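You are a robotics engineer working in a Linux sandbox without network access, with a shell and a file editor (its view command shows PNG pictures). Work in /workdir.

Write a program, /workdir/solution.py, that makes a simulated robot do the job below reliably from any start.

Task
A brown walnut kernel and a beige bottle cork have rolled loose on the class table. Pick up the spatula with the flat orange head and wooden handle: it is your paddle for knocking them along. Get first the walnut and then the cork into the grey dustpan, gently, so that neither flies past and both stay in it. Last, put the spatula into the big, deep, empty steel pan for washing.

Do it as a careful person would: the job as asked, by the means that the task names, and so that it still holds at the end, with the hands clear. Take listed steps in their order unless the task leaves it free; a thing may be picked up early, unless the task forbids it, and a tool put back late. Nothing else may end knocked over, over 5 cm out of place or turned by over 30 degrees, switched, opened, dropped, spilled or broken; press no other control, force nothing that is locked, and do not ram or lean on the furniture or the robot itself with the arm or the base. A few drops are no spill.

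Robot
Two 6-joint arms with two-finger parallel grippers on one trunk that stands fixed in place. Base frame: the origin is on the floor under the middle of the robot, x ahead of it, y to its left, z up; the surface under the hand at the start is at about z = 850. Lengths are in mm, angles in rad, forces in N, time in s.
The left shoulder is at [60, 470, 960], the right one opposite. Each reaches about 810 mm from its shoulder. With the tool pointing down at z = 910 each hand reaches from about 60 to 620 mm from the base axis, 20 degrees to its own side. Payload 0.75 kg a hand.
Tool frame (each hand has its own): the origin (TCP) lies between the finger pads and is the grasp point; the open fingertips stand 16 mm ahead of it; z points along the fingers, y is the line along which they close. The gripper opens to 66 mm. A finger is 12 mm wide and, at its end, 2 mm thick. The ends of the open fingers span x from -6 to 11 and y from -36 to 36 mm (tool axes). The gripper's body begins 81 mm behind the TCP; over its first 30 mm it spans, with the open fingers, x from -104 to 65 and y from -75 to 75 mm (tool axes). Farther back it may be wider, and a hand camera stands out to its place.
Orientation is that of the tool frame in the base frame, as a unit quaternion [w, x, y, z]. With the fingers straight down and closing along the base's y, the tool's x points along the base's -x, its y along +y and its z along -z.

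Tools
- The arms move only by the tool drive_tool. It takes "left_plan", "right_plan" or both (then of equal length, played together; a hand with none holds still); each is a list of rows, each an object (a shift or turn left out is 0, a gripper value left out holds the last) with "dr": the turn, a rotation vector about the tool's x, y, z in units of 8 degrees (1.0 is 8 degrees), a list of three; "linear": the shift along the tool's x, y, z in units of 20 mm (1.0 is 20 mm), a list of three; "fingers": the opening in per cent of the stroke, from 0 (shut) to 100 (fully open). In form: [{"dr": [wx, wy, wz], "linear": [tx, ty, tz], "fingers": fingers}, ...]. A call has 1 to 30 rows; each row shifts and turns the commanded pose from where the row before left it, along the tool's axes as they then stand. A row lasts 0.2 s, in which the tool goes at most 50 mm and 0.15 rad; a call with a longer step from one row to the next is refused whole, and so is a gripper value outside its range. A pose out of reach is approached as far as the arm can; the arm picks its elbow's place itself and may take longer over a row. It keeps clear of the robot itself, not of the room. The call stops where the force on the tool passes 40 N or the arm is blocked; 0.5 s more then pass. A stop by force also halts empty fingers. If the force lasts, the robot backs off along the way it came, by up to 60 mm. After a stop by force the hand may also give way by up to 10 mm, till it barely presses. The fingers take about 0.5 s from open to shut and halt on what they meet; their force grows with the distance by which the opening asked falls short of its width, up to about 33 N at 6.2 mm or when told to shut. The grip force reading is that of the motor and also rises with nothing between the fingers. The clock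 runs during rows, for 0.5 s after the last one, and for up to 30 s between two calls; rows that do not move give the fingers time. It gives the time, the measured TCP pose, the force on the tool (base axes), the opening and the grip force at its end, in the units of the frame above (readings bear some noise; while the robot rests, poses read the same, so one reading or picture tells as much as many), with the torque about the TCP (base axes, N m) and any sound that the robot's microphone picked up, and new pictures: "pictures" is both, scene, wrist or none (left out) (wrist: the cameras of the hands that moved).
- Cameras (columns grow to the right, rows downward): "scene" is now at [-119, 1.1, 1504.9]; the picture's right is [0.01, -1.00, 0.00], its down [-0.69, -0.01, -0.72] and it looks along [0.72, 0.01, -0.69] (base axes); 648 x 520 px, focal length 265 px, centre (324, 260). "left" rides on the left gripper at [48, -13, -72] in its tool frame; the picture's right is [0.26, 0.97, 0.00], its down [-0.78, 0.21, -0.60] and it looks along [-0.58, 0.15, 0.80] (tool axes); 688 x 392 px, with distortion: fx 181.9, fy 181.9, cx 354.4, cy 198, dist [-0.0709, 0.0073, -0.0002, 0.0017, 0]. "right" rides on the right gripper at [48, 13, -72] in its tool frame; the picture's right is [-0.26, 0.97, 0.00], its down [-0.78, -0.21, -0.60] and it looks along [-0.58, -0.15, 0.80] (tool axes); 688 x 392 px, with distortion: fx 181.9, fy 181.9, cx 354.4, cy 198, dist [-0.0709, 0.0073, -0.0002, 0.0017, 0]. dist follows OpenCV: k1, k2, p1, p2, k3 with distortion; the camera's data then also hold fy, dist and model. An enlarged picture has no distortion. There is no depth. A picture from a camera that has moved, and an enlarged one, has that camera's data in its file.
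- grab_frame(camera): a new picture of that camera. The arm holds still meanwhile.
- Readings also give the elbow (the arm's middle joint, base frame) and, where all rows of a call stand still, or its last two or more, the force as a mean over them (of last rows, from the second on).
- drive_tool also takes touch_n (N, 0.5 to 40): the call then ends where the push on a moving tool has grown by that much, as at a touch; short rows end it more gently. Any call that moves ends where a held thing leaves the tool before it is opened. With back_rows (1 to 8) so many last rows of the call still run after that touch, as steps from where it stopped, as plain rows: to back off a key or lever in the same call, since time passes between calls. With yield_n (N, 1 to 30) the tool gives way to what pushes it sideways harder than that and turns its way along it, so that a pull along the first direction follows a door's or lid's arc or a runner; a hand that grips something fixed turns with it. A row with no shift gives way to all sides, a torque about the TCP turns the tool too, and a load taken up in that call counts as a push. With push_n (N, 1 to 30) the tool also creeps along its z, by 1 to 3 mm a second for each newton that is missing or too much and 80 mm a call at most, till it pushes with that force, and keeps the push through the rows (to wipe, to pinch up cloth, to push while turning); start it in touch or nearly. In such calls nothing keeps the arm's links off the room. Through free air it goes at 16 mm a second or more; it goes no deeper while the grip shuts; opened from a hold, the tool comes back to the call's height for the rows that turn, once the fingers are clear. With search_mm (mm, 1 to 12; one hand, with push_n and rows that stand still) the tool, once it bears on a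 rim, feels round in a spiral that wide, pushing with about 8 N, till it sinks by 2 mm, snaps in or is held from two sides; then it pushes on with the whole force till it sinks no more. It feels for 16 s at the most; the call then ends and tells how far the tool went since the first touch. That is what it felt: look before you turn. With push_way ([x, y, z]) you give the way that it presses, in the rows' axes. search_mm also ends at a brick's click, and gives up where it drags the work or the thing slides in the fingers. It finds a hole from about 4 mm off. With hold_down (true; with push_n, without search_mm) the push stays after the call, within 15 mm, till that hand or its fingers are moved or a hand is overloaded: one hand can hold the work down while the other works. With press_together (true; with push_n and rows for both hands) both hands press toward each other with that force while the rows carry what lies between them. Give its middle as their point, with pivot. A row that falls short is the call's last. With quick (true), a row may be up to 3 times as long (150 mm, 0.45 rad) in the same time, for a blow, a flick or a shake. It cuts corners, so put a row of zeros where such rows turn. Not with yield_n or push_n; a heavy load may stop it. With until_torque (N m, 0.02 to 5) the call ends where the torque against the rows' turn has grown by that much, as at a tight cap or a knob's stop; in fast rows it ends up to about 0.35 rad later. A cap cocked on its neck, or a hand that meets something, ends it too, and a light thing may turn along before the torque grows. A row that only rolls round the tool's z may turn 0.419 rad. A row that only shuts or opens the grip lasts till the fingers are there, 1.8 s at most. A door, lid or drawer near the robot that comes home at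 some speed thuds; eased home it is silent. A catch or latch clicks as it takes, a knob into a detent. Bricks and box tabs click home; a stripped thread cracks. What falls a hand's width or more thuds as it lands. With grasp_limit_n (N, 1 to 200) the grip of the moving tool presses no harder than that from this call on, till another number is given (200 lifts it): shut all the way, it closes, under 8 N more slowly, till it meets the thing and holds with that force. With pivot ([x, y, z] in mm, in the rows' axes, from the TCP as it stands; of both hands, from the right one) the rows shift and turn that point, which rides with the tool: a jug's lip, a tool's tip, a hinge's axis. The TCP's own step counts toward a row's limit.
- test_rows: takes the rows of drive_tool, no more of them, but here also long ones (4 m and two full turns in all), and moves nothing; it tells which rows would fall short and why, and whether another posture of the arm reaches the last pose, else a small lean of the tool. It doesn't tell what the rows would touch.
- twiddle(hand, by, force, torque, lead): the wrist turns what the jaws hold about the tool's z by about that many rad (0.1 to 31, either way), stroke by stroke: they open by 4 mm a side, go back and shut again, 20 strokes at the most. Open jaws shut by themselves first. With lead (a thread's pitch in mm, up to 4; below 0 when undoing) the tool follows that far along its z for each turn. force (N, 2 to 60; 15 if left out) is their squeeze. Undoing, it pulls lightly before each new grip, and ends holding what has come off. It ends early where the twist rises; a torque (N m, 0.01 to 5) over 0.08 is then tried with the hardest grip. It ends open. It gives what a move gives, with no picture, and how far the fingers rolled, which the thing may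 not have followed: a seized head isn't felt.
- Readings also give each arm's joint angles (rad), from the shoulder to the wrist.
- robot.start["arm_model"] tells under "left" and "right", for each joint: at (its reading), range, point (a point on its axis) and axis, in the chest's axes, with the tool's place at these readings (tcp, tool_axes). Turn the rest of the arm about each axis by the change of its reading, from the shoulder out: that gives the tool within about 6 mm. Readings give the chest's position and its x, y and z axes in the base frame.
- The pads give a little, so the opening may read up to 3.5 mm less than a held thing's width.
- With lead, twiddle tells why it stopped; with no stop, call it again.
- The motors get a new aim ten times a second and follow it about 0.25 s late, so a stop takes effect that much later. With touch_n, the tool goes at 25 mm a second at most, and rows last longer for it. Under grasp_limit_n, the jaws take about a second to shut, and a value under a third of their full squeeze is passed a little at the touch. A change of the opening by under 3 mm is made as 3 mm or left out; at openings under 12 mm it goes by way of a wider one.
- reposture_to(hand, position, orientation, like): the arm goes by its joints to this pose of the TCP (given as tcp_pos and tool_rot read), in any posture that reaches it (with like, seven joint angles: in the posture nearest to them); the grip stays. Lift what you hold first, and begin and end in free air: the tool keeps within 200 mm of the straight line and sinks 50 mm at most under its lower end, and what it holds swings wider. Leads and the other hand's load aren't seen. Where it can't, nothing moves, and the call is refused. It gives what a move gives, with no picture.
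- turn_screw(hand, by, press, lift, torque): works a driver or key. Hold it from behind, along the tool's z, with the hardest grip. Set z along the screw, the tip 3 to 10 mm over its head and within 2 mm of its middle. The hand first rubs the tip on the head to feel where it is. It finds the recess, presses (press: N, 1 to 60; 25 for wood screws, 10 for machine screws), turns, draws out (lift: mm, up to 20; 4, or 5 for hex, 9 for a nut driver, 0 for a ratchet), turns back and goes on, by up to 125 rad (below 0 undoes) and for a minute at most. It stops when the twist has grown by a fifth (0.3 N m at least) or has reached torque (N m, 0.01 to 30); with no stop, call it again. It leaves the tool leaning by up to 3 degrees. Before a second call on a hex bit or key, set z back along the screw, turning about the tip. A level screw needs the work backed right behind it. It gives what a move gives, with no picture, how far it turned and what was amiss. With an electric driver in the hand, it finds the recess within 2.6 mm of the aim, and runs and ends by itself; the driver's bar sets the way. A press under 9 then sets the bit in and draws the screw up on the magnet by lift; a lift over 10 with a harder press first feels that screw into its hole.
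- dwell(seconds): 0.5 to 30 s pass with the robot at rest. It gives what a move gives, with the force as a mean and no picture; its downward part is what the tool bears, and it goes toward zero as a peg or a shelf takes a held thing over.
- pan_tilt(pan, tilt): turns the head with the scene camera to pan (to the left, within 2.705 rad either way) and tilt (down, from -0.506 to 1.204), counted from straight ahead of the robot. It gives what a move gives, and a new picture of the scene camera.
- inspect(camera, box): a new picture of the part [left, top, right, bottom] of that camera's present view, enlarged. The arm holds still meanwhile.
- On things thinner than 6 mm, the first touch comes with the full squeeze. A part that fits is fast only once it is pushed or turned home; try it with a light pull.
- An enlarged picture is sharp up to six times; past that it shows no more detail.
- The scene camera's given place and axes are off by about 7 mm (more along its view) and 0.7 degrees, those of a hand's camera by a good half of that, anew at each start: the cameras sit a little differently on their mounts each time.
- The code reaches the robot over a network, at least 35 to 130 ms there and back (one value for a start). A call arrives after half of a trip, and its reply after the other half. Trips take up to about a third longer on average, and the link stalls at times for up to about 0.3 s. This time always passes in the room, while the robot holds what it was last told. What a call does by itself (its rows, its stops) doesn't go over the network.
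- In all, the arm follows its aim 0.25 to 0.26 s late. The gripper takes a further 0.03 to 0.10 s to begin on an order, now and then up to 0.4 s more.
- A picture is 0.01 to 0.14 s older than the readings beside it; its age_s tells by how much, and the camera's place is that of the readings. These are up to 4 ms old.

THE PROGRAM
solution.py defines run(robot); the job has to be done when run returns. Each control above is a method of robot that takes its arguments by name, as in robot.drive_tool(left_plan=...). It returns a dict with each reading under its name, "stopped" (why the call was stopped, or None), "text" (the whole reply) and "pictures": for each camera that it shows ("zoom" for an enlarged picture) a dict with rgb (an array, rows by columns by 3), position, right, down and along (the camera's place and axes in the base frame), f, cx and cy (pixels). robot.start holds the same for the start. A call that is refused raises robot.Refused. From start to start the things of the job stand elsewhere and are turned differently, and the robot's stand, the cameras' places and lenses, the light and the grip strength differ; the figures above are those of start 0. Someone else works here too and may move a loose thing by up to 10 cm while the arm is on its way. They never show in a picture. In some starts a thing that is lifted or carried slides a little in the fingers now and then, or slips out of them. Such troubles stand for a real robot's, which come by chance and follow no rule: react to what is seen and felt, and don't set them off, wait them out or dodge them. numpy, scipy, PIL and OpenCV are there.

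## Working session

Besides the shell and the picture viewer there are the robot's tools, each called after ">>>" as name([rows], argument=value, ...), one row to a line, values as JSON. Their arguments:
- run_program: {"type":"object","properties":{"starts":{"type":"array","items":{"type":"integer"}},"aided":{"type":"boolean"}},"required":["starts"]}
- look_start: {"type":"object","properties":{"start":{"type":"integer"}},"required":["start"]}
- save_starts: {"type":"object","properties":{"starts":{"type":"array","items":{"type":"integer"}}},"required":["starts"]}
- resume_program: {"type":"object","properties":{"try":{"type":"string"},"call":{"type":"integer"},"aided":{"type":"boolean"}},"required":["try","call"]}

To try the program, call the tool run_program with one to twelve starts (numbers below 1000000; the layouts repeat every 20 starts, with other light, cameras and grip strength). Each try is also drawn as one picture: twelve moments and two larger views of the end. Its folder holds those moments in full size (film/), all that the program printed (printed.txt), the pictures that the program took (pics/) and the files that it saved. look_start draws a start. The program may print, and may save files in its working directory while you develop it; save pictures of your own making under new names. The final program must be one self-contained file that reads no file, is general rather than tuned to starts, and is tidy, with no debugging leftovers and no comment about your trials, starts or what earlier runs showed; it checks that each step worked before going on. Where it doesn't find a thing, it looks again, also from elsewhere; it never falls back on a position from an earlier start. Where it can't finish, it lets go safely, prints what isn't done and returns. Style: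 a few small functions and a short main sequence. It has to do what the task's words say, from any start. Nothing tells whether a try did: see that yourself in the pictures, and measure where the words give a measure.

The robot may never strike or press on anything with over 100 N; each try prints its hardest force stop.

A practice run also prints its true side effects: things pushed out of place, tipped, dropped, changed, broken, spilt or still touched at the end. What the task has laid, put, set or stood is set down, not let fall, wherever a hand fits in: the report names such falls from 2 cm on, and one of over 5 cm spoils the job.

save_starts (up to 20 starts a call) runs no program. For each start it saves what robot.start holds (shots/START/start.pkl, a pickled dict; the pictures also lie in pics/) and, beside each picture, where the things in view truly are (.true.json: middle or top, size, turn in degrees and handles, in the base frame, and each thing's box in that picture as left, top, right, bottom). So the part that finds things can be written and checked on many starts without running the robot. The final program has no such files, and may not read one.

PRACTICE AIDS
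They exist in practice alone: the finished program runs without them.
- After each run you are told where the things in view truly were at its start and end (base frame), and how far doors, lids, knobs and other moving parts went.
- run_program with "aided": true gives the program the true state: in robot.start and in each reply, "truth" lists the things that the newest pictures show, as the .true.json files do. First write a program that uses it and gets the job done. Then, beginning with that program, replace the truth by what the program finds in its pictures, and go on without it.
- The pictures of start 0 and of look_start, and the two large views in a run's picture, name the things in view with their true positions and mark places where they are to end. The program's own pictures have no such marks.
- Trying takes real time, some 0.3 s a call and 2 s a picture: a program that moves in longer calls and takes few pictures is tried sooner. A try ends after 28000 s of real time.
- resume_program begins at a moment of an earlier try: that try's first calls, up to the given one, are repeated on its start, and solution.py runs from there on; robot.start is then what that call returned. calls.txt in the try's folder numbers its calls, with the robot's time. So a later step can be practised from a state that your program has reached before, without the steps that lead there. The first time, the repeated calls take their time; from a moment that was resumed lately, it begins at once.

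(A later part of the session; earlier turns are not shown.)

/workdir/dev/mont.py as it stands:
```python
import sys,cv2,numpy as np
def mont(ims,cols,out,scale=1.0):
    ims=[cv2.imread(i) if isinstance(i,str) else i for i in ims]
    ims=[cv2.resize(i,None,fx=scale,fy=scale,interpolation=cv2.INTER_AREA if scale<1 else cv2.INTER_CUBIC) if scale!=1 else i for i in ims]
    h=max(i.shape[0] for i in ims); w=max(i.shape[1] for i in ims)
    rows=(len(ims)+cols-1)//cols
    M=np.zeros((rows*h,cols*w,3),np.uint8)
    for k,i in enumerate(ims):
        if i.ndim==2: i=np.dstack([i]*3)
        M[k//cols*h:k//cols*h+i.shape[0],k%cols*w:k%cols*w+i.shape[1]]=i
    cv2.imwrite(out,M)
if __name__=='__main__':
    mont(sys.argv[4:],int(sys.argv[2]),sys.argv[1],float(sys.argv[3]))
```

View /workdir/v/a.png

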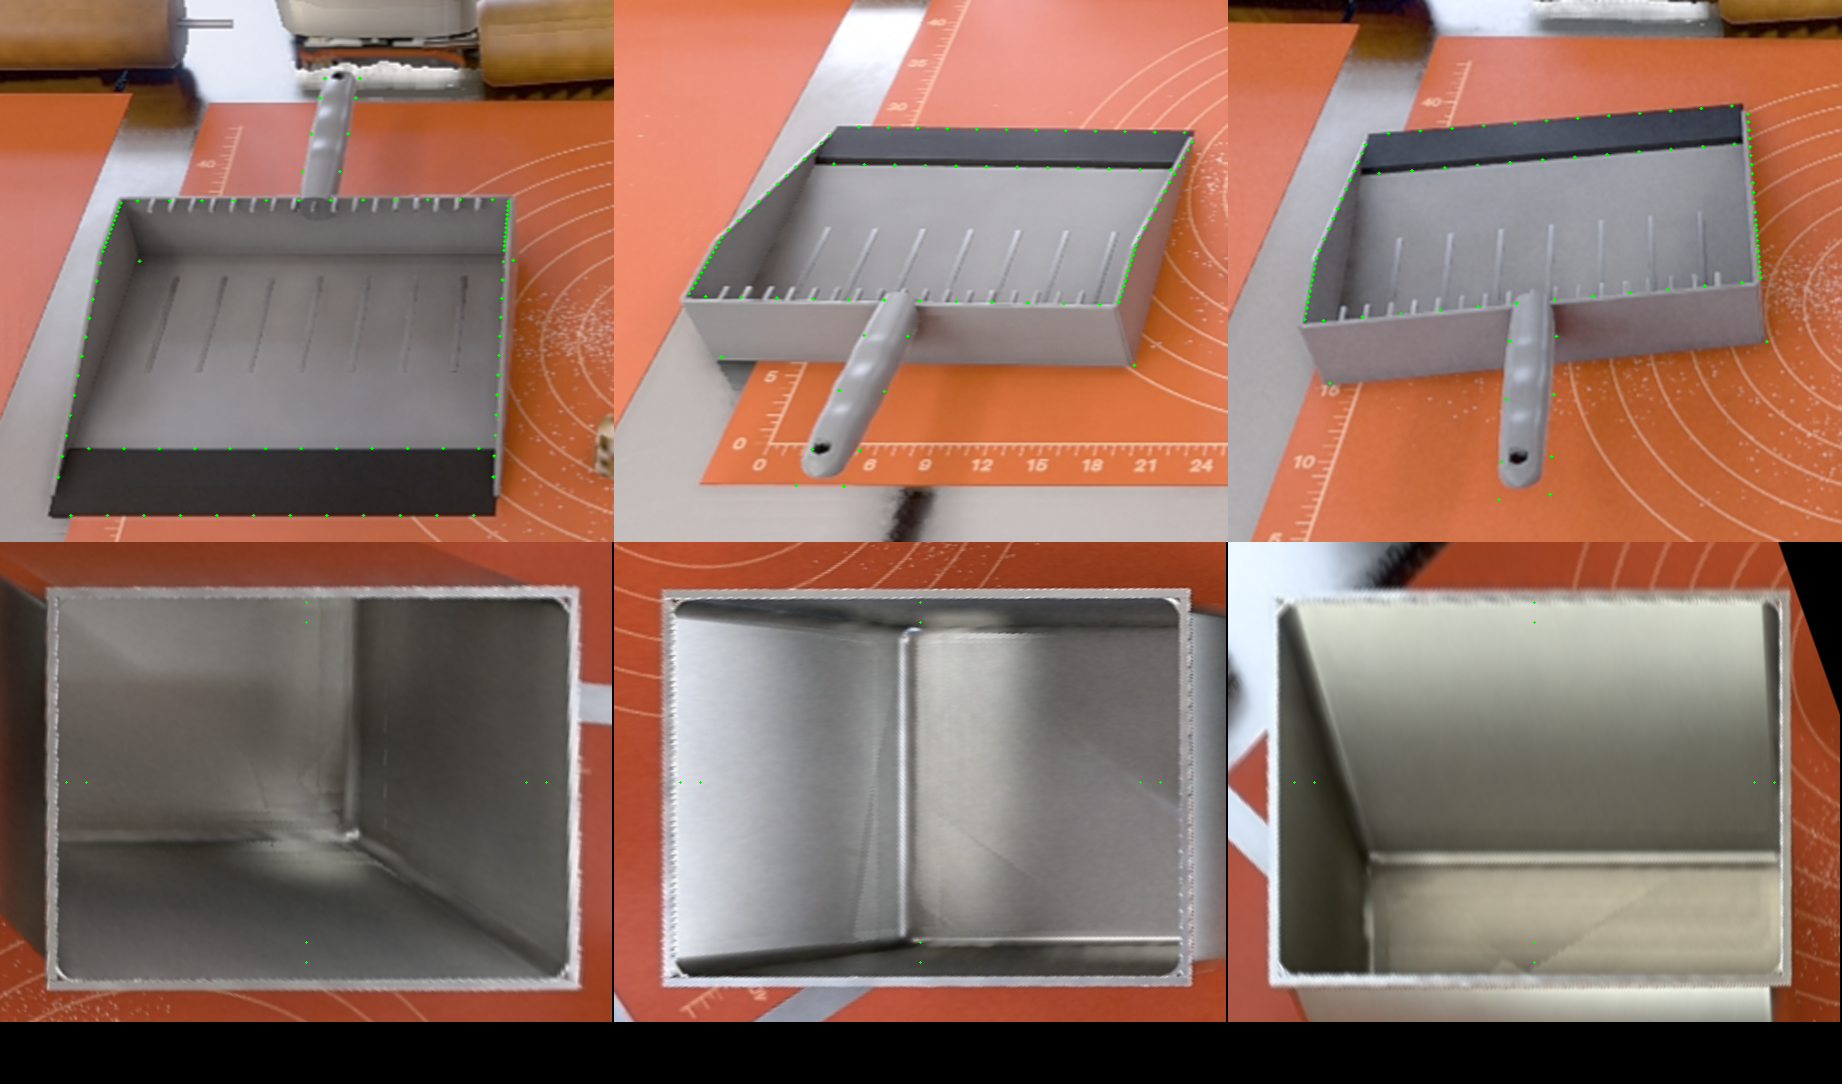

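```bash
cd /workdir && ls -la . src dev runs | head -100 && cat src/a_geom.py
```

```text
.:
total 68
drwxr-xr-x  9 agent agent  4096 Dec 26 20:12 .
drwxr-xr-x 22 root  root   4096 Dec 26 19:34 ..
drwxr-xr-x  2 agent agent  4096 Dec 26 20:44 dev
drwxr-xr-x  2 agent agent  4096 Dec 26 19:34 pics
drwxr-xr-x 32 agent agent  4096 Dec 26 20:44 runs
drwxr-xr-x 26 agent agent  4096 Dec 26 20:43 shots
-rw-r--r--  1 agent agent 25261 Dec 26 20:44 solution.py
drwxr-xr-x  2 agent agent  4096 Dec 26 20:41 src
drwxr-xr-x  3 agent agent  4096 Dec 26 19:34 start0
-rw-r--r--  1 agent agent   661 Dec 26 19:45 tools_truth.py
drwxr-xr-x  2 agent agent  4096 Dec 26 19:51 v

dev:
total 76
drwxr-xr-x 2 agent agent 4096 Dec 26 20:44 .
drwxr-xr-x 9 agent agent 4096 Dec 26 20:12 ..
-rw-r--r-- 1 agent agent 4387 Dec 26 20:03 base.py
-rw-r--r-- 1 agent agent  931 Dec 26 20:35 data.py
-rw-r--r-- 1 agent agent  439 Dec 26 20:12 dbg.py
-rw-r--r-- 1 agent agent 1775 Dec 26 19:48 e1.py
-rw-r--r-- 1 agent agent 1348 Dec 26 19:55 e2.py
-rw-r--r-- 1 agent agent  797 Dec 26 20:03 e3.py
-rw-r--r-- 1 agent agent 3833 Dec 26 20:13 e4.py
-rw-r--r-- 1 agent agent  550 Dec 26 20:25 e5.py
-rw-r--r-- 1 agent agent 5043 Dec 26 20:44 e6.py
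-rw-r--r-- 1 agent agent 1391 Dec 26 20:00 fit1.py
-rw-r--r-- 1 agent agent  673 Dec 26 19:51 mont.py
-rw-r--r-- 1 agent agent 1085 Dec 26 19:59 reg0.py
-rw-r--r-- 1 agent agent 3443 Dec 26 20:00 reg1.py
-rw-r--r-- 1 agent agent  634 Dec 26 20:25 sheet.py
-rw-r--r-- 1 agent agent 1302 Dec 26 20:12 t_cal.py

runs:
total 128
drwxr-xr-x 32 agent agent 4096 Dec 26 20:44 .
drwxr-xr-x  9 agent agent 4096 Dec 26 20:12 ..
drwxr-xr-x  4 agent agent 4096 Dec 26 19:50 002_start0
drwxr-xr-x  4 agent agent 4096 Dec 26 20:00 003_start0
drwxr-xr-x  4 agent agent 4096 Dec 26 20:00 003_start21
drwxr-xr-x  4 agent agent 4096 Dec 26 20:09 004_start0
drwxr-xr-x  4 agent agent 4096 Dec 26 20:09 004_start21
drwxr-xr-x  4 agent agent 4096 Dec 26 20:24 005_start0
drwxr-xr-x  4 agent agent 4096 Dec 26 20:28 006_start20
drwxr-xr-x  4 agent agent 4096 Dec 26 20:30 006_start21
drwxr-xr-x  4 agent agent 4096 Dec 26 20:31 006_start22
drwxr-xr-x  4 agent agent 4096 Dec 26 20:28 006_start23
drwxr-xr-x  4 agent agent 4096 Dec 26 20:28 006_start24
drwxr-xr-x  4 agent agent 4096 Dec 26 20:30 006_start25
drwxr-xr-x  4 agent agent 4096 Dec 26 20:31 006_start26
drwxr-xr-x  4 agent agent 4096 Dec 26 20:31 006_start27
drwxr-xr-x  4 agent agent 4096 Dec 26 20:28 006_start28
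drwxr-xr-x  4 agent agent 4096 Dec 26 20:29 006_start29
drwxr-xr-x  4 agent agent 4096 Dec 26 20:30 006_start30
drwxr-xr-x  4 agent agent 4096 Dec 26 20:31 006_start31
drwxr-xr-x  4 agent agent 4096 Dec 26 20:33 007_start32
drwxr-xr-x  4 agent agent 4096 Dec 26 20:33 007_start33
drwxr-xr-x  4 agent agent 4096 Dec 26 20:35 007_start34
drwxr-xr-x  4 agent agent 4096 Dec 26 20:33 007_start35
drwxr-xr-x  4 agent agent 4096 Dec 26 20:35 007_start36
drwxr-xr-x  4 agent agent 4096 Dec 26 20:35 007_start37
drwxr-xr-x  4 agent agent 4096 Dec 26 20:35 007_start38
drwxr-xr-x  4 agent agent 4096 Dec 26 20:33 007_start39
drwxr-xr-x  4 agent agent 4096 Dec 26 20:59 009_start109
drwxr-xr-x  4 agent agent 4096 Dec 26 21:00 009_start49
drwxr-xr-x  4 agent agent 4096 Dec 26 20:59 009_start69
drwxr-xr-x  4 agent agent 4096 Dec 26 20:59 009_start89

src:
total 32
drwxr-xr-x 2 agent agent  4096 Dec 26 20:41 .
drwxr-xr-x 9 agent agent  4096 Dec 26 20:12 ..
-rw-r--r-- 1 agent agent 10875 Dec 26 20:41 a_geom.py
-rw-r--r-- 1 agent agent  6441 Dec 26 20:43 b_arm.py
-rw-r--r-- 1 agent agent  2463 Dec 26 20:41 c_fit.py
from itertools import product

import cv2
import numpy as np
from scipy import ndimage
from scipy.optimize import least_squares, minimize
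from scipy.sparse import csr_matrix
from scipy.sparse.csgraph import dijkstra
from scipy.spatial.transform import Rotation

rad = np.radians
UP = np.array([0.0, 0.0, 1.0])
TABLE = 851.0                                   # top of the mat

# The arms: shoulders, link lengths, joint ranges, and how far a joint lags when it runs up or down.
SIDE = {"left": -1, "right": 1}
SHOULDER = {"left": np.array([60.0, 470, 960]), "right": np.array([60.0, -470, 960])}
UPPER_ARM, FOREARM, HAND, CRANK = 305.9, 300.0, 199.8, 0.1974
Q_LOW, Q_HIGH = rad([-100, -95, 6, -168, 7, -168]), rad([120, 66, 170, 168, 121, 168])
LAG_UP, LAG_DOWN = rad([-0.15, -0.6, -0.45, -0.3, -0.1, -0.2]), rad([0.15, 1.7, 0.55, 0.4, 0.55, 0.2])


class Trouble(Exception):
    """A step of the job could not be done."""


# ---------------------------------------------------------------- geometry

def turn(vector):
    return Rotation.from_rotvec(vector).as_matrix()


def turn_y(angle):
    return turn(np.multiply.outer(angle, [0, 1.0, 0]))


def turn_z(angle):
    return turn(np.multiply.outer(angle, UP))


def heading(angle):
    return np.stack([np.cos(angle), np.sin(angle), np.zeros_like(angle, float)], -1)


def lifted(xy, height=0.0):
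    """The points at this height over the table."""
    xy = np.asarray(xy, float)[..., :2]
    return np.concatenate([xy, np.full_like(xy[..., :1], TABLE + height)], -1)


def forward(side, q):
    """TCP and tool axes for six joint angles."""
    s = SIDE[side]
    swing = turn_z(s * q[0])
    fore = swing @ turn_y(q[1] + q[2])
    axes = fore @ turn_z(s * q[3]) @ turn_y(q[4]) @ turn_z(s * q[5])
    elbow = SHOULDER[side] + UPPER_ARM * (swing @ turn_y(q[1] + CRANK))[:, 2]
    return elbow + FOREARM * fore[:, 2] + HAND * axes[:, 2], axes


def inverse(side, tcp, axes):
    """Joint angles (elbow up, wrist unflipped) for one or many TCPs; NaN beyond reach."""
    s = SIDE[side]
    w = tcp - HAND * axes[:, 2] - SHOULDER[side]
    d = np.linalg.norm(w, axis=-1)
    swing, lean = np.arctan2(w[..., 1], w[..., 0]), np.arccos(w[..., 2] / d)
    with np.errstate(invalid="ignore"):
        upper = lean - np.arccos((UPPER_ARM ** 2 + d * d - FOREARM ** 2) / (2 * UPPER_ARM * d)) - CRANK
        fore = lean + np.arccos((FOREARM ** 2 + d * d - UPPER_ARM ** 2) / (2 * FOREARM * d))
    fz = heading(swing) * np.sin(fore)[..., None] + UP * np.cos(fore)[..., None]
    fy = heading(swing + np.pi / 2)
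    mx, my, mz = np.cross(fy, fz) @ axes, fy @ axes, fz @ axes
    return np.stack([s * swing, upper, fore - upper, s * np.arctan2(my[..., 2], mx[..., 2]),
                     np.arccos(np.clip(mz[..., 2], -1, 1)), s * np.arctan2(mz[..., 1], -mz[..., 0])], -1)


def joint_room(q):
    """Distance to the nearest end of a joint's range; negative where the pose can't be taken."""
    return np.nan_to_num(np.minimum(q - Q_LOW, Q_HIGH - q), nan=-1).min(-1)


# ---------------------------------------------------------------- cameras

class View:
    """A picture with its camera's place, axes (right, down, along) and lens."""

    def __init__(self, rgb, place, axes, f, centre, dist=None):
        self.rgb, self.place, self.axes, self.f, self.centre, self.dist = rgb, place, axes, f, centre, dist

    @classmethod
    def of(cls, picture):
        axes = Rotation.from_matrix(np.column_stack([picture[k] for k in ("right", "down", "along")])).as_matrix()
        return cls(picture["rgb"], np.array(picture["position"], float), axes, picture["f"],
                   np.array([picture["cx"], picture["cy"]]) - 0.5, picture.get("dist"))

    def placed(self, place, axes):
        return View(self.rgb, place, axes, self.f, self.centre, self.dist)

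    def pixels(self, points):
        d = (points - self.place) @ self.axes
        depth = np.where(d[..., 2] > 0.35 * np.linalg.norm(d, axis=-1), d[..., 2], np.nan)
        x, y = d[..., 0] / depth, d[..., 1] / depth
        if self.dist is not None:
            k1, k2, p1, p2, k3 = self.dist
            r2 = x * x + y * y
            g = 1 + r2 * (k1 + r2 * (k2 + r2 * k3))
            x, y = x * g + 2 * p1 * x * y + p2 * (r2 + 2 * x * x), y * g + p1 * (r2 + 2 * y * y) + 2 * p2 * x * y
        return np.nan_to_num(np.stack([x, y], -1) * self.f + self.centre, nan=-1e4)

    def ground(self, pixels, height=0.0):
        """Where the rays of these pixels (of an undistorted picture) meet a level plane."""
        xy = (np.asarray(pixels, float) - self.centre) / self.f
        return meet(self.place, np.concatenate([xy, np.ones_like(xy[..., :1])], -1) @ self.axes.T, height)

    def sample(self, points, image=None):
        """The image's values at these points in space; zero outside the picture."""
        image = self.rgb if image is None else image
        uv = self.pixels(points).astype(np.float32)
        flat = uv.reshape(-1, uv.shape[-2], 2)
        values = cv2.remap(image, flat[..., 0], flat[..., 1], cv2.INTER_LINEAR)
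        return values.reshape(uv.shape[:-1] + image.shape[2:])


def meet(origin, rays, height=0.0):
    return origin + rays * ((TABLE + height - origin[2]) / rays[..., 2:])


def table_grid(xs, ys, height=0.0):
    return lifted(np.stack(np.meshgrid(xs, ys, indexing="ij"), -1), height)


def orange(rgb):
    r, g, b = np.moveaxis(rgb.astype(np.float32), -1, 0)
    return (g < 0.56 * r) & (b < 0.5 * r) & (r > 80)


def blur(image, sigma):
    return cv2.GaussianBlur(image.astype(np.float32), (0, 0), sigma)


def mat_print(rgb):
    """The white print on the mat in a top view, and where the mat shows."""
    box = np.ones((7, 7), np.uint8)
    mat = cv2.erode(cv2.morphologyEx(orange(rgb).astype(np.uint8), cv2.MORPH_CLOSE, box), box)
    white = np.log(rgb[..., 1:].sum(-1, dtype=np.float32) + 8) * mat
    fine, coarse = (blur(white, s) / (blur(mat, s) + 1e-3) for s in (1, 4))
    return (fine - coarse) * mat, mat


def match_print(seen, known, grid, reach, half):
    """Patches of the print in one top view, where they lie in the other, and how sharply."""
    (a, a_mat), (b, b_mat) = seen, known
    edge, found = half + reach, []
    for i in range(edge, a.shape[0] - edge, half):
        for j in range(edge, a.shape[1] - edge, half):
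            patch = np.s_[i - half:i + half, j - half:j + half]
            if a_mat[patch].mean() < 0.5 or b_mat[patch].mean() < 0.4:
                continue
            s = cv2.matchTemplate(b[i - edge:i + edge, j - edge:j + edge], a[patch], cv2.TM_CCORR_NORMED)
            m, n = np.unravel_index(s.argmax(), s.shape)
            if s[m, n] < 0.35 or min(m, n) == 0 or max(m, n) == 2 * reach:
                continue
            p = s[m - 1:m + 2, n - 1:n + 2].astype(float)
            cross = (p[0, 2] + p[2, 0] - p[0, 0] - p[2, 2]) / 4
            bend = np.array([[2 * p[1, 1] - p[0, 1] - p[2, 1], cross], [cross, 2 * p[1, 1] - p[1, 0] - p[1, 2]]])
            sharp, ways = np.linalg.eigh(bend)
            if sharp[0] > 1e-4:
                fraction = np.linalg.solve(bend, [p[2, 1] - p[0, 1], p[1, 2] - p[1, 0]]) / 2
                shift = np.clip(fraction, -1, 1) + [m - reach, n - reach]
                found.append((grid[i, j], grid[i, j] + [*shift, 0], (ways * np.sqrt(sharp / sharp[1])).T * s[m, n]))
    return [np.array(column) for column in zip(*found)]


class Calibration:
    """What the readings don't tell: the errors of the head camera, the joints and the hand cameras.

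    They are estimated, picture by picture, from the print on the mat as head and hands see it.
    For each arm: joint offsets, the play in the present posture, the camera's mount, the shoulder's place.
    """
    ARM_SPREAD = np.r_[rad([1.2, 1.2, 1.2, 2.5, 2.5, 2.5]), rad([0.15, 0.12, 0.15, 0.4, 0.3, 0.3]),
                       rad([0.35] * 3), [3.0] * 3, [2.0] * 3]
    GRID = table_grid(np.arange(190.0, 910), np.arange(-500.0, 620))

    def __init__(self):
        spread = np.r_[rad([0.6] * 3), [6.0] * 3, self.ARM_SPREAD, self.ARM_SPREAD]
        self.x, self.cov, self.pictures = np.zeros(len(spread)), np.diag(spread ** 2), {"left": 0, "right": 0}

    @staticmethod
    def start(side):
        return 6 if side == "left" else 27

    def head(self, view, x=None):
        x = self.x if x is None else x
        return view.placed(view.place + x[3:6], turn(x[:3]) @ view.axes)

    def arm(self, side, x=None):
        """Joint offsets, camera turn, camera shift and shoulder shift."""
        a = (self.x if x is None else x)[self.start(side):]
        return a[:6] + a[6:12], a[12:15], a[15:18], a[18:21]

    def hand(self, side, q, mounted, x=None):
        """The true view of a hand camera that is given in the tool frame."""
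        offsets, tilt, shift, base = self.arm(side, x)
        tcp, axes = forward(side, q + offsets)
        return mounted.placed(tcp + base + axes @ (mounted.place + shift), axes @ turn(tilt) @ mounted.axes)

    def update(self, side, q, mounted, overview):
        """Learn from one hand picture; False if the print wasn't recognised in it."""
        play = self.start(side) + np.arange(6, 12)
        mean, cov = self.x.copy(), self.cov.copy()
        mean[play], cov[play], cov[:, play] = 0, 0, 0
        cov[play, play] = self.ARM_SPREAD[6:12] ** 2
        root, z = np.linalg.cholesky(cov), np.zeros(len(mean))
        wide = [(50, 45, (12, 5, 2))] if self.pictures[side] < 3 else []
        for reach, half, scales in wide + [(14, 30, (3, 1)), (4, 25, (0.6,))]:
            x = mean + root @ z
            head, hand = self.head(overview, x), self.hand(side, q, mounted, x)
            found = match_print(mat_print(hand.sample(self.GRID)), mat_print(head.sample(self.GRID)), self.GRID, reach, half)
            if not found or len(found[0]) < 12:
                return False
            rays = (found[0] - hand.place) @ hand.axes, (found[1] - head.place) @ head.axes

            def misfit(z):
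                views = self.hand(side, q, mounted, mean + root @ z), self.head(overview, mean + root @ z)
                a, b = (meet(v.place, r @ v.axes.T)[:, :2] for v, r in zip(views, rays))
                return np.einsum("nij,nj->ni", found[2], a - b)

            def cost(z, scale):
                e = misfit(z)
                return np.r_[(e / np.sqrt(0.4 * scale ** 2 + 0.4 * (e ** 2).sum(1, keepdims=True))).ravel(), z]

            for scale in scales:
                fit = least_squares(cost, z, args=(scale,), max_nfev=12)
                z = fit.x
        good = np.linalg.norm(misfit(z), axis=1) < 0.6
        DEBUG('sight', side, good.sum(), len(good), round(z @ z, 1))
        if good.sum() < 25 or good.mean() < 0.55:
            return False
        self.x, self.cov = mean + root @ z, root @ np.linalg.inv(fit.jac.T @ fit.jac) @ root.T
        self.pictures[side] += 1
        return True
```

```bash
cd /workdir && cat src/b_arm.py src/c_fit.py dev/dbg.py dev/data.py
```

```text
# ---------------------------------------------------------------- the arms

class Arm:
    """One arm, moved in true coordinates, with the friction of its joints allowed for."""

    def __init__(self, robot, side, calibration):
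        self.robot, self.side, self.calibration = robot, side, calibration
        self.take(robot.start)
        tcp, axes = forward(side, self.q)
        view = View.of(robot.start["pictures"][side])
        self.mount = view.placed((view.place - tcp) @ axes, axes.T @ view.axes)
        self.lag = np.array([LAG_DOWN, LAG_UP])
        self.way, self.aim = np.zeros(6), self.q

    def take(self, reply):
        side = self.side
        rough = np.delete(reply[side + "_joint angles"], 2)
        axes = Rotation.from_quat(np.roll(reply[side + "_tool_rot"], -1)).as_matrix()
        fine = inverse(side, np.array(reply[side + "_tcp_pos"], float), axes)
        self.q = fine if np.abs(fine - rough).max() < 0.02 else rough
        self.gap, self.force = reply[side + "_finger_gap"], np.array(reply[side + "_contact_force"])
        self.reply = reply

    def pose(self, q=None):
        offsets, _, _, base = self.calibration.arm(self.side)
        tcp, axes = forward(self.side, (self.q if q is None else q) + offsets)
        return frame(tcp + base, axes)

    def joints(self, pose, shifts=0):
        """Joint angles for a pose of the tool, or for many shifted copies of it."""
        offsets, _, _, base = self.calibration.arm(self.side)
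        return inverse(self.side, pose[:3, 3] + shifts - base, pose[:3, :3]) - offsets

    def reposture(self, q):
        """Go by the joints; this also tells the motors' aim anew after a stop."""
        tcp, axes = forward(self.side, q)
        quaternion = np.roll(Rotation.from_matrix(axes).as_quat(), 1)
        self.take(self.robot.reposture_to(hand=self.side, position=tcp.tolist(), orientation=quaternion.tolist(),
                                          like=np.insert(q, 2, 0).tolist()))
        self.aim, self.way = q, np.clip((q - self.q) / rad(0.5), -1, 1)

    def follow(self, path, fingers=None, **options):
        """Run through these joint angles, a row for each. False if something stopped the arm."""
        path = np.array(path)
        if not np.isfinite(path).all():
            raise Trouble(f"the {self.side} arm can't reach that far")
        rows, last = [], self.q
        for q in path:
            self.way = np.clip(self.way + (q - last) / rad(0.1), -1, 1)
            aim = q - self.lag.mean(0) - self.way * (self.lag[1] - self.lag[0]) / 2
            rows += self.rows(self.aim, aim)
            self.aim, last = aim, q
        if fingers is not None:
            rows[0]["fingers"] = fingers
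        for first in range(0, len(rows), 30):
            self.take(self.robot.drive_tool(**{self.side + "_plan": rows[first:first + 30]}, **options))
            if self.reply["stopped"] or "out of reach" in self.reply["text"]:
                DEBUG('STOP', self.reply["stopped"], [l for l in self.reply["text"].split('\n') if 'reach' in l], self.force)
                self.reposture(self.q)
                return False
        error = np.clip(self.q - last, -0.02, 0.02)
        self.lag[1] += 0.35 * error * (self.way > 0.9)
        self.lag[0] += 0.35 * error * (self.way < -0.9)
        return True

    def rows(self, q0, q1):
        (p0, r0), (p1, r1) = forward(self.side, q0), forward(self.side, q1)
        shift, spin = (p1 - p0) @ r0, Rotation.from_matrix(r0.T @ r1).as_rotvec()
        if np.linalg.norm(shift) > 49 or np.linalg.norm(spin) > 0.148 or np.abs(q1 - q0).max() > 0.2:
            return self.rows(q0, (q0 + q1) / 2) + self.rows((q0 + q1) / 2, q1)
        return [{"linear": (shift / 20).tolist(), "dr": (spin / rad(8)).tolist()}]

    def line(self, goal, step=25, **options):
        """Go straight to a pose, by about `step` mm a row."""
        start = self.pose()
        shift, spin = (goal - start)[:3, 3], Rotation.from_matrix(start[:3, :3].T @ goal[:3, :3]).as_rotvec()
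        count = int(max(np.linalg.norm(shift) / step, np.linalg.norm(spin) / 0.1)) + 1
        return self.follow([self.joints(start @ frame(0 * UP, turn(s * spin)), s * shift)
                            for s in np.arange(1, count + 1) / count], **options)

    def swing(self, q, **options):
        """Go by the joints, all in step."""
        count = int(max(np.abs(q - self.q).sum() / 0.22, np.linalg.norm((self.pose(q) - self.pose())[:3, 3]) / 38)) + 1
        return self.follow(np.linspace(self.q, q, count + 1)[1:], **options)

    def settle(self, goal, point=np.zeros(3), within=(3, 3, 1.0)):
        """Correct the pose till this point of the tool is close enough to its place."""
        for _ in range(5):
            if np.all(np.abs(put(self.pose(), point) - put(goal, point)) < within) or not self.line(goal):
                break

    def grip(self, fingers):
        self.take(self.robot.drive_tool(**{self.side + "_plan": [{"fingers": fingers}]}))

    def picture(self):
        view = View.of(self.robot.grab_frame(camera=self.side)["pictures"][self.side])
        return view.placed(self.mount.place, self.mount.axes)


class Head:
    """The scene camera, held still over the table."""

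    def __init__(self, robot, calibration):
        self.robot, self.calibration = robot, calibration
        self.wide = View.of(robot.pan_tilt(pan=0.0, tilt=0.8)["pictures"]["scene"])

    def enlarge(self, middle, f):
        half = np.array([324, 260]) * self.wide.f / f
        middle = np.clip(middle, half, np.array([648, 520]) - half)
        box = np.round(np.r_[middle - half, middle + half]).astype(int).tolist()
        return View.of(self.robot.inspect(camera="scene", box=box)["pictures"]["zoom"])

    def look_at(self, point, f=1400):
        return self.calibration.head(self.enlarge(self.calibration.head(self.wide).pixels(point), f))

    def survey(self, f=860):
        """The whole work place in one picture, joined from two enlarged ones; not yet calibrated."""
        joined = View(np.zeros((510, 1260, 3), np.uint8), self.wide.place, self.wide.axes, f, np.array([630.0, 255.0]))
        points = joined.ground(np.stack(np.meshgrid(np.arange(1260), np.arange(510)), -1))
        for part in (np.s_[:, :630], np.s_[:, 630:]):
            middle = self.wide.pixels(points[part][255, 315])
            joined.rgb[part] = self.enlarge(middle, f).sample(points[part])
        return joined


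# ---------------------------------------------------------------- fitting shapes to pictures

def frame(place, axes=np.eye(3)):
    return np.block([[axes, np.reshape(place, (3, 1))], [np.zeros((1, 3)), np.ones((1, 1))]])


def put(pose, points):
    return points @ pose[:3, :3].T + pose[:3, 3]


def bar(start, end, width, thickness, bevel=1.5):
    """Corners of a bevelled box along x."""
    signs = np.array(list(product((-1, 1), repeat=3)))
    half = np.array([end - start, width, thickness]) / 2
    return np.vstack([signs * (half - bevel * (1 - keep)) for keep in np.eye(3)]) + [(start + end) / 2, 0, 0]


# The spatula's frame: origin at the middle of the head's front edge, x from handle to head, z off its flat.
HANDLE, BLADE = bar(-235, -75, 15.5, 9), bar(-80, 0, 52, 8)


def colours(rgb):
    """Hue in degrees, saturation and brightness."""
    r, g, b = np.moveaxis(blur(rgb, 0.7), -1, 0)
    return np.degrees(np.arctan2(np.sqrt(3) * (g - b), 2 * r - g - b)), (r - b) / (r + 5), r


def ramp(value, low, high):
    return np.clip((value - low) / (high - low), 0, 1)


def wood(rgb):
    """From 0 to 1: how much each pixel looks like wood, cork or walnut."""
    hue, saturation, bright = colours(rgb)
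    return ramp(hue, 21, 27) * ramp(hue, 62, 52) * ramp(saturation, 0.22, 0.34) * ramp(bright, 25, 40)


class Evidence:
    """A picture's score for each pixel, summed quickly over the outline of a convex solid."""

    def __init__(self, view, score):
        self.view, self.sums = view, np.pad(np.cumsum(score, 1, dtype=float), ((1, 1), (1, 0)))

    def inside(self, corners):
        pixels = self.view.pixels(corners)
        hull = pixels[cv2.convexHull(pixels.astype(np.float32), returnPoints=False)[:, 0]]
        edges = np.roll(hull, -1, 0) - hull
        x, y = (hull + edges * ((np.arange(24) + 0.5) / 24)[:, None, None]).T
        return ndimage.map_coordinates(self.sums, [y + 1, x + 0.5], order=1, mode="nearest").mean(1) @ edges[:, 1]


def climb(score, start, steps, finest=0.02):
    """The parameters near the start that score best."""
    x, steps = np.array(start, float), np.array(steps, float)
    for size in (1.0, 0.3):
        simplex = np.vstack([np.zeros(len(x)), size * np.eye(len(x))])
        x = x + steps * minimize(lambda z: -score(x + steps * z), simplex[0], method="Nelder-Mead",
                                 options={"initial_simplex": simplex, "xatol": finest, "fatol": np.inf}).x
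    return x
import pickle as _pk, time as _time
np.set_printoptions(precision=1, suppress=True, linewidth=170)
_LOG=[]; _OUT=[]; _T0=_time.time()
def DEBUG(*a):
    s=' '.join(str(round(x,2) if isinstance(x,float) else x) for x in a)
    _OUT.append(s)
    if globals().get('ECHO'): print(s)
    else:
        with open('debug.txt','a') as f: f.write(s+'\n')
def KEEP(tag,**k): _LOG.append((tag,k))
def DUMP():
    _pk.dump(_LOG,open('log.pkl','wb'))
import sys,glob,pickle,re,json
sys.path.insert(0,'/workdir'); sys.path.insert(0,'/workdir/dev')
exec(open('/workdir/src/a_geom.py').read()); exec(open('/workdir/dev/dbg.py').read()); ECHO=1
from mont import mont
import os
def truth(s):
    T={}
    for c in ('scene','left','right'):
        for t in json.load(open(f'/workdir/shots/{s%20}/pics/000_{c}.true.json'))['things']:
            T.setdefault(t['name'],t)
    return T
def mk(d): return View(d['rgb'],d['place'],d['axes'],d['f'],d['centre'],d['dist'])
def surveys(pat='00[67]_*'):
    for d in sorted(glob.glob('/workdir/runs/'+pat),key=lambda d:int(d.split('start')[1])):
        if not os.path.exists(d+'/log.pkl'): continue
        s=int(d.split('start')[1]); L=pickle.load(open(d+'/log.pkl','rb'))
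        cal=Calibration(); cs=[k['x'] for t,k in L if t=='cal']
        if cs: cal.x=cs[0]
        yield s,cal.head(mk([k for t,k in L if t=='survey'][0]['v'])),truth(s)
```

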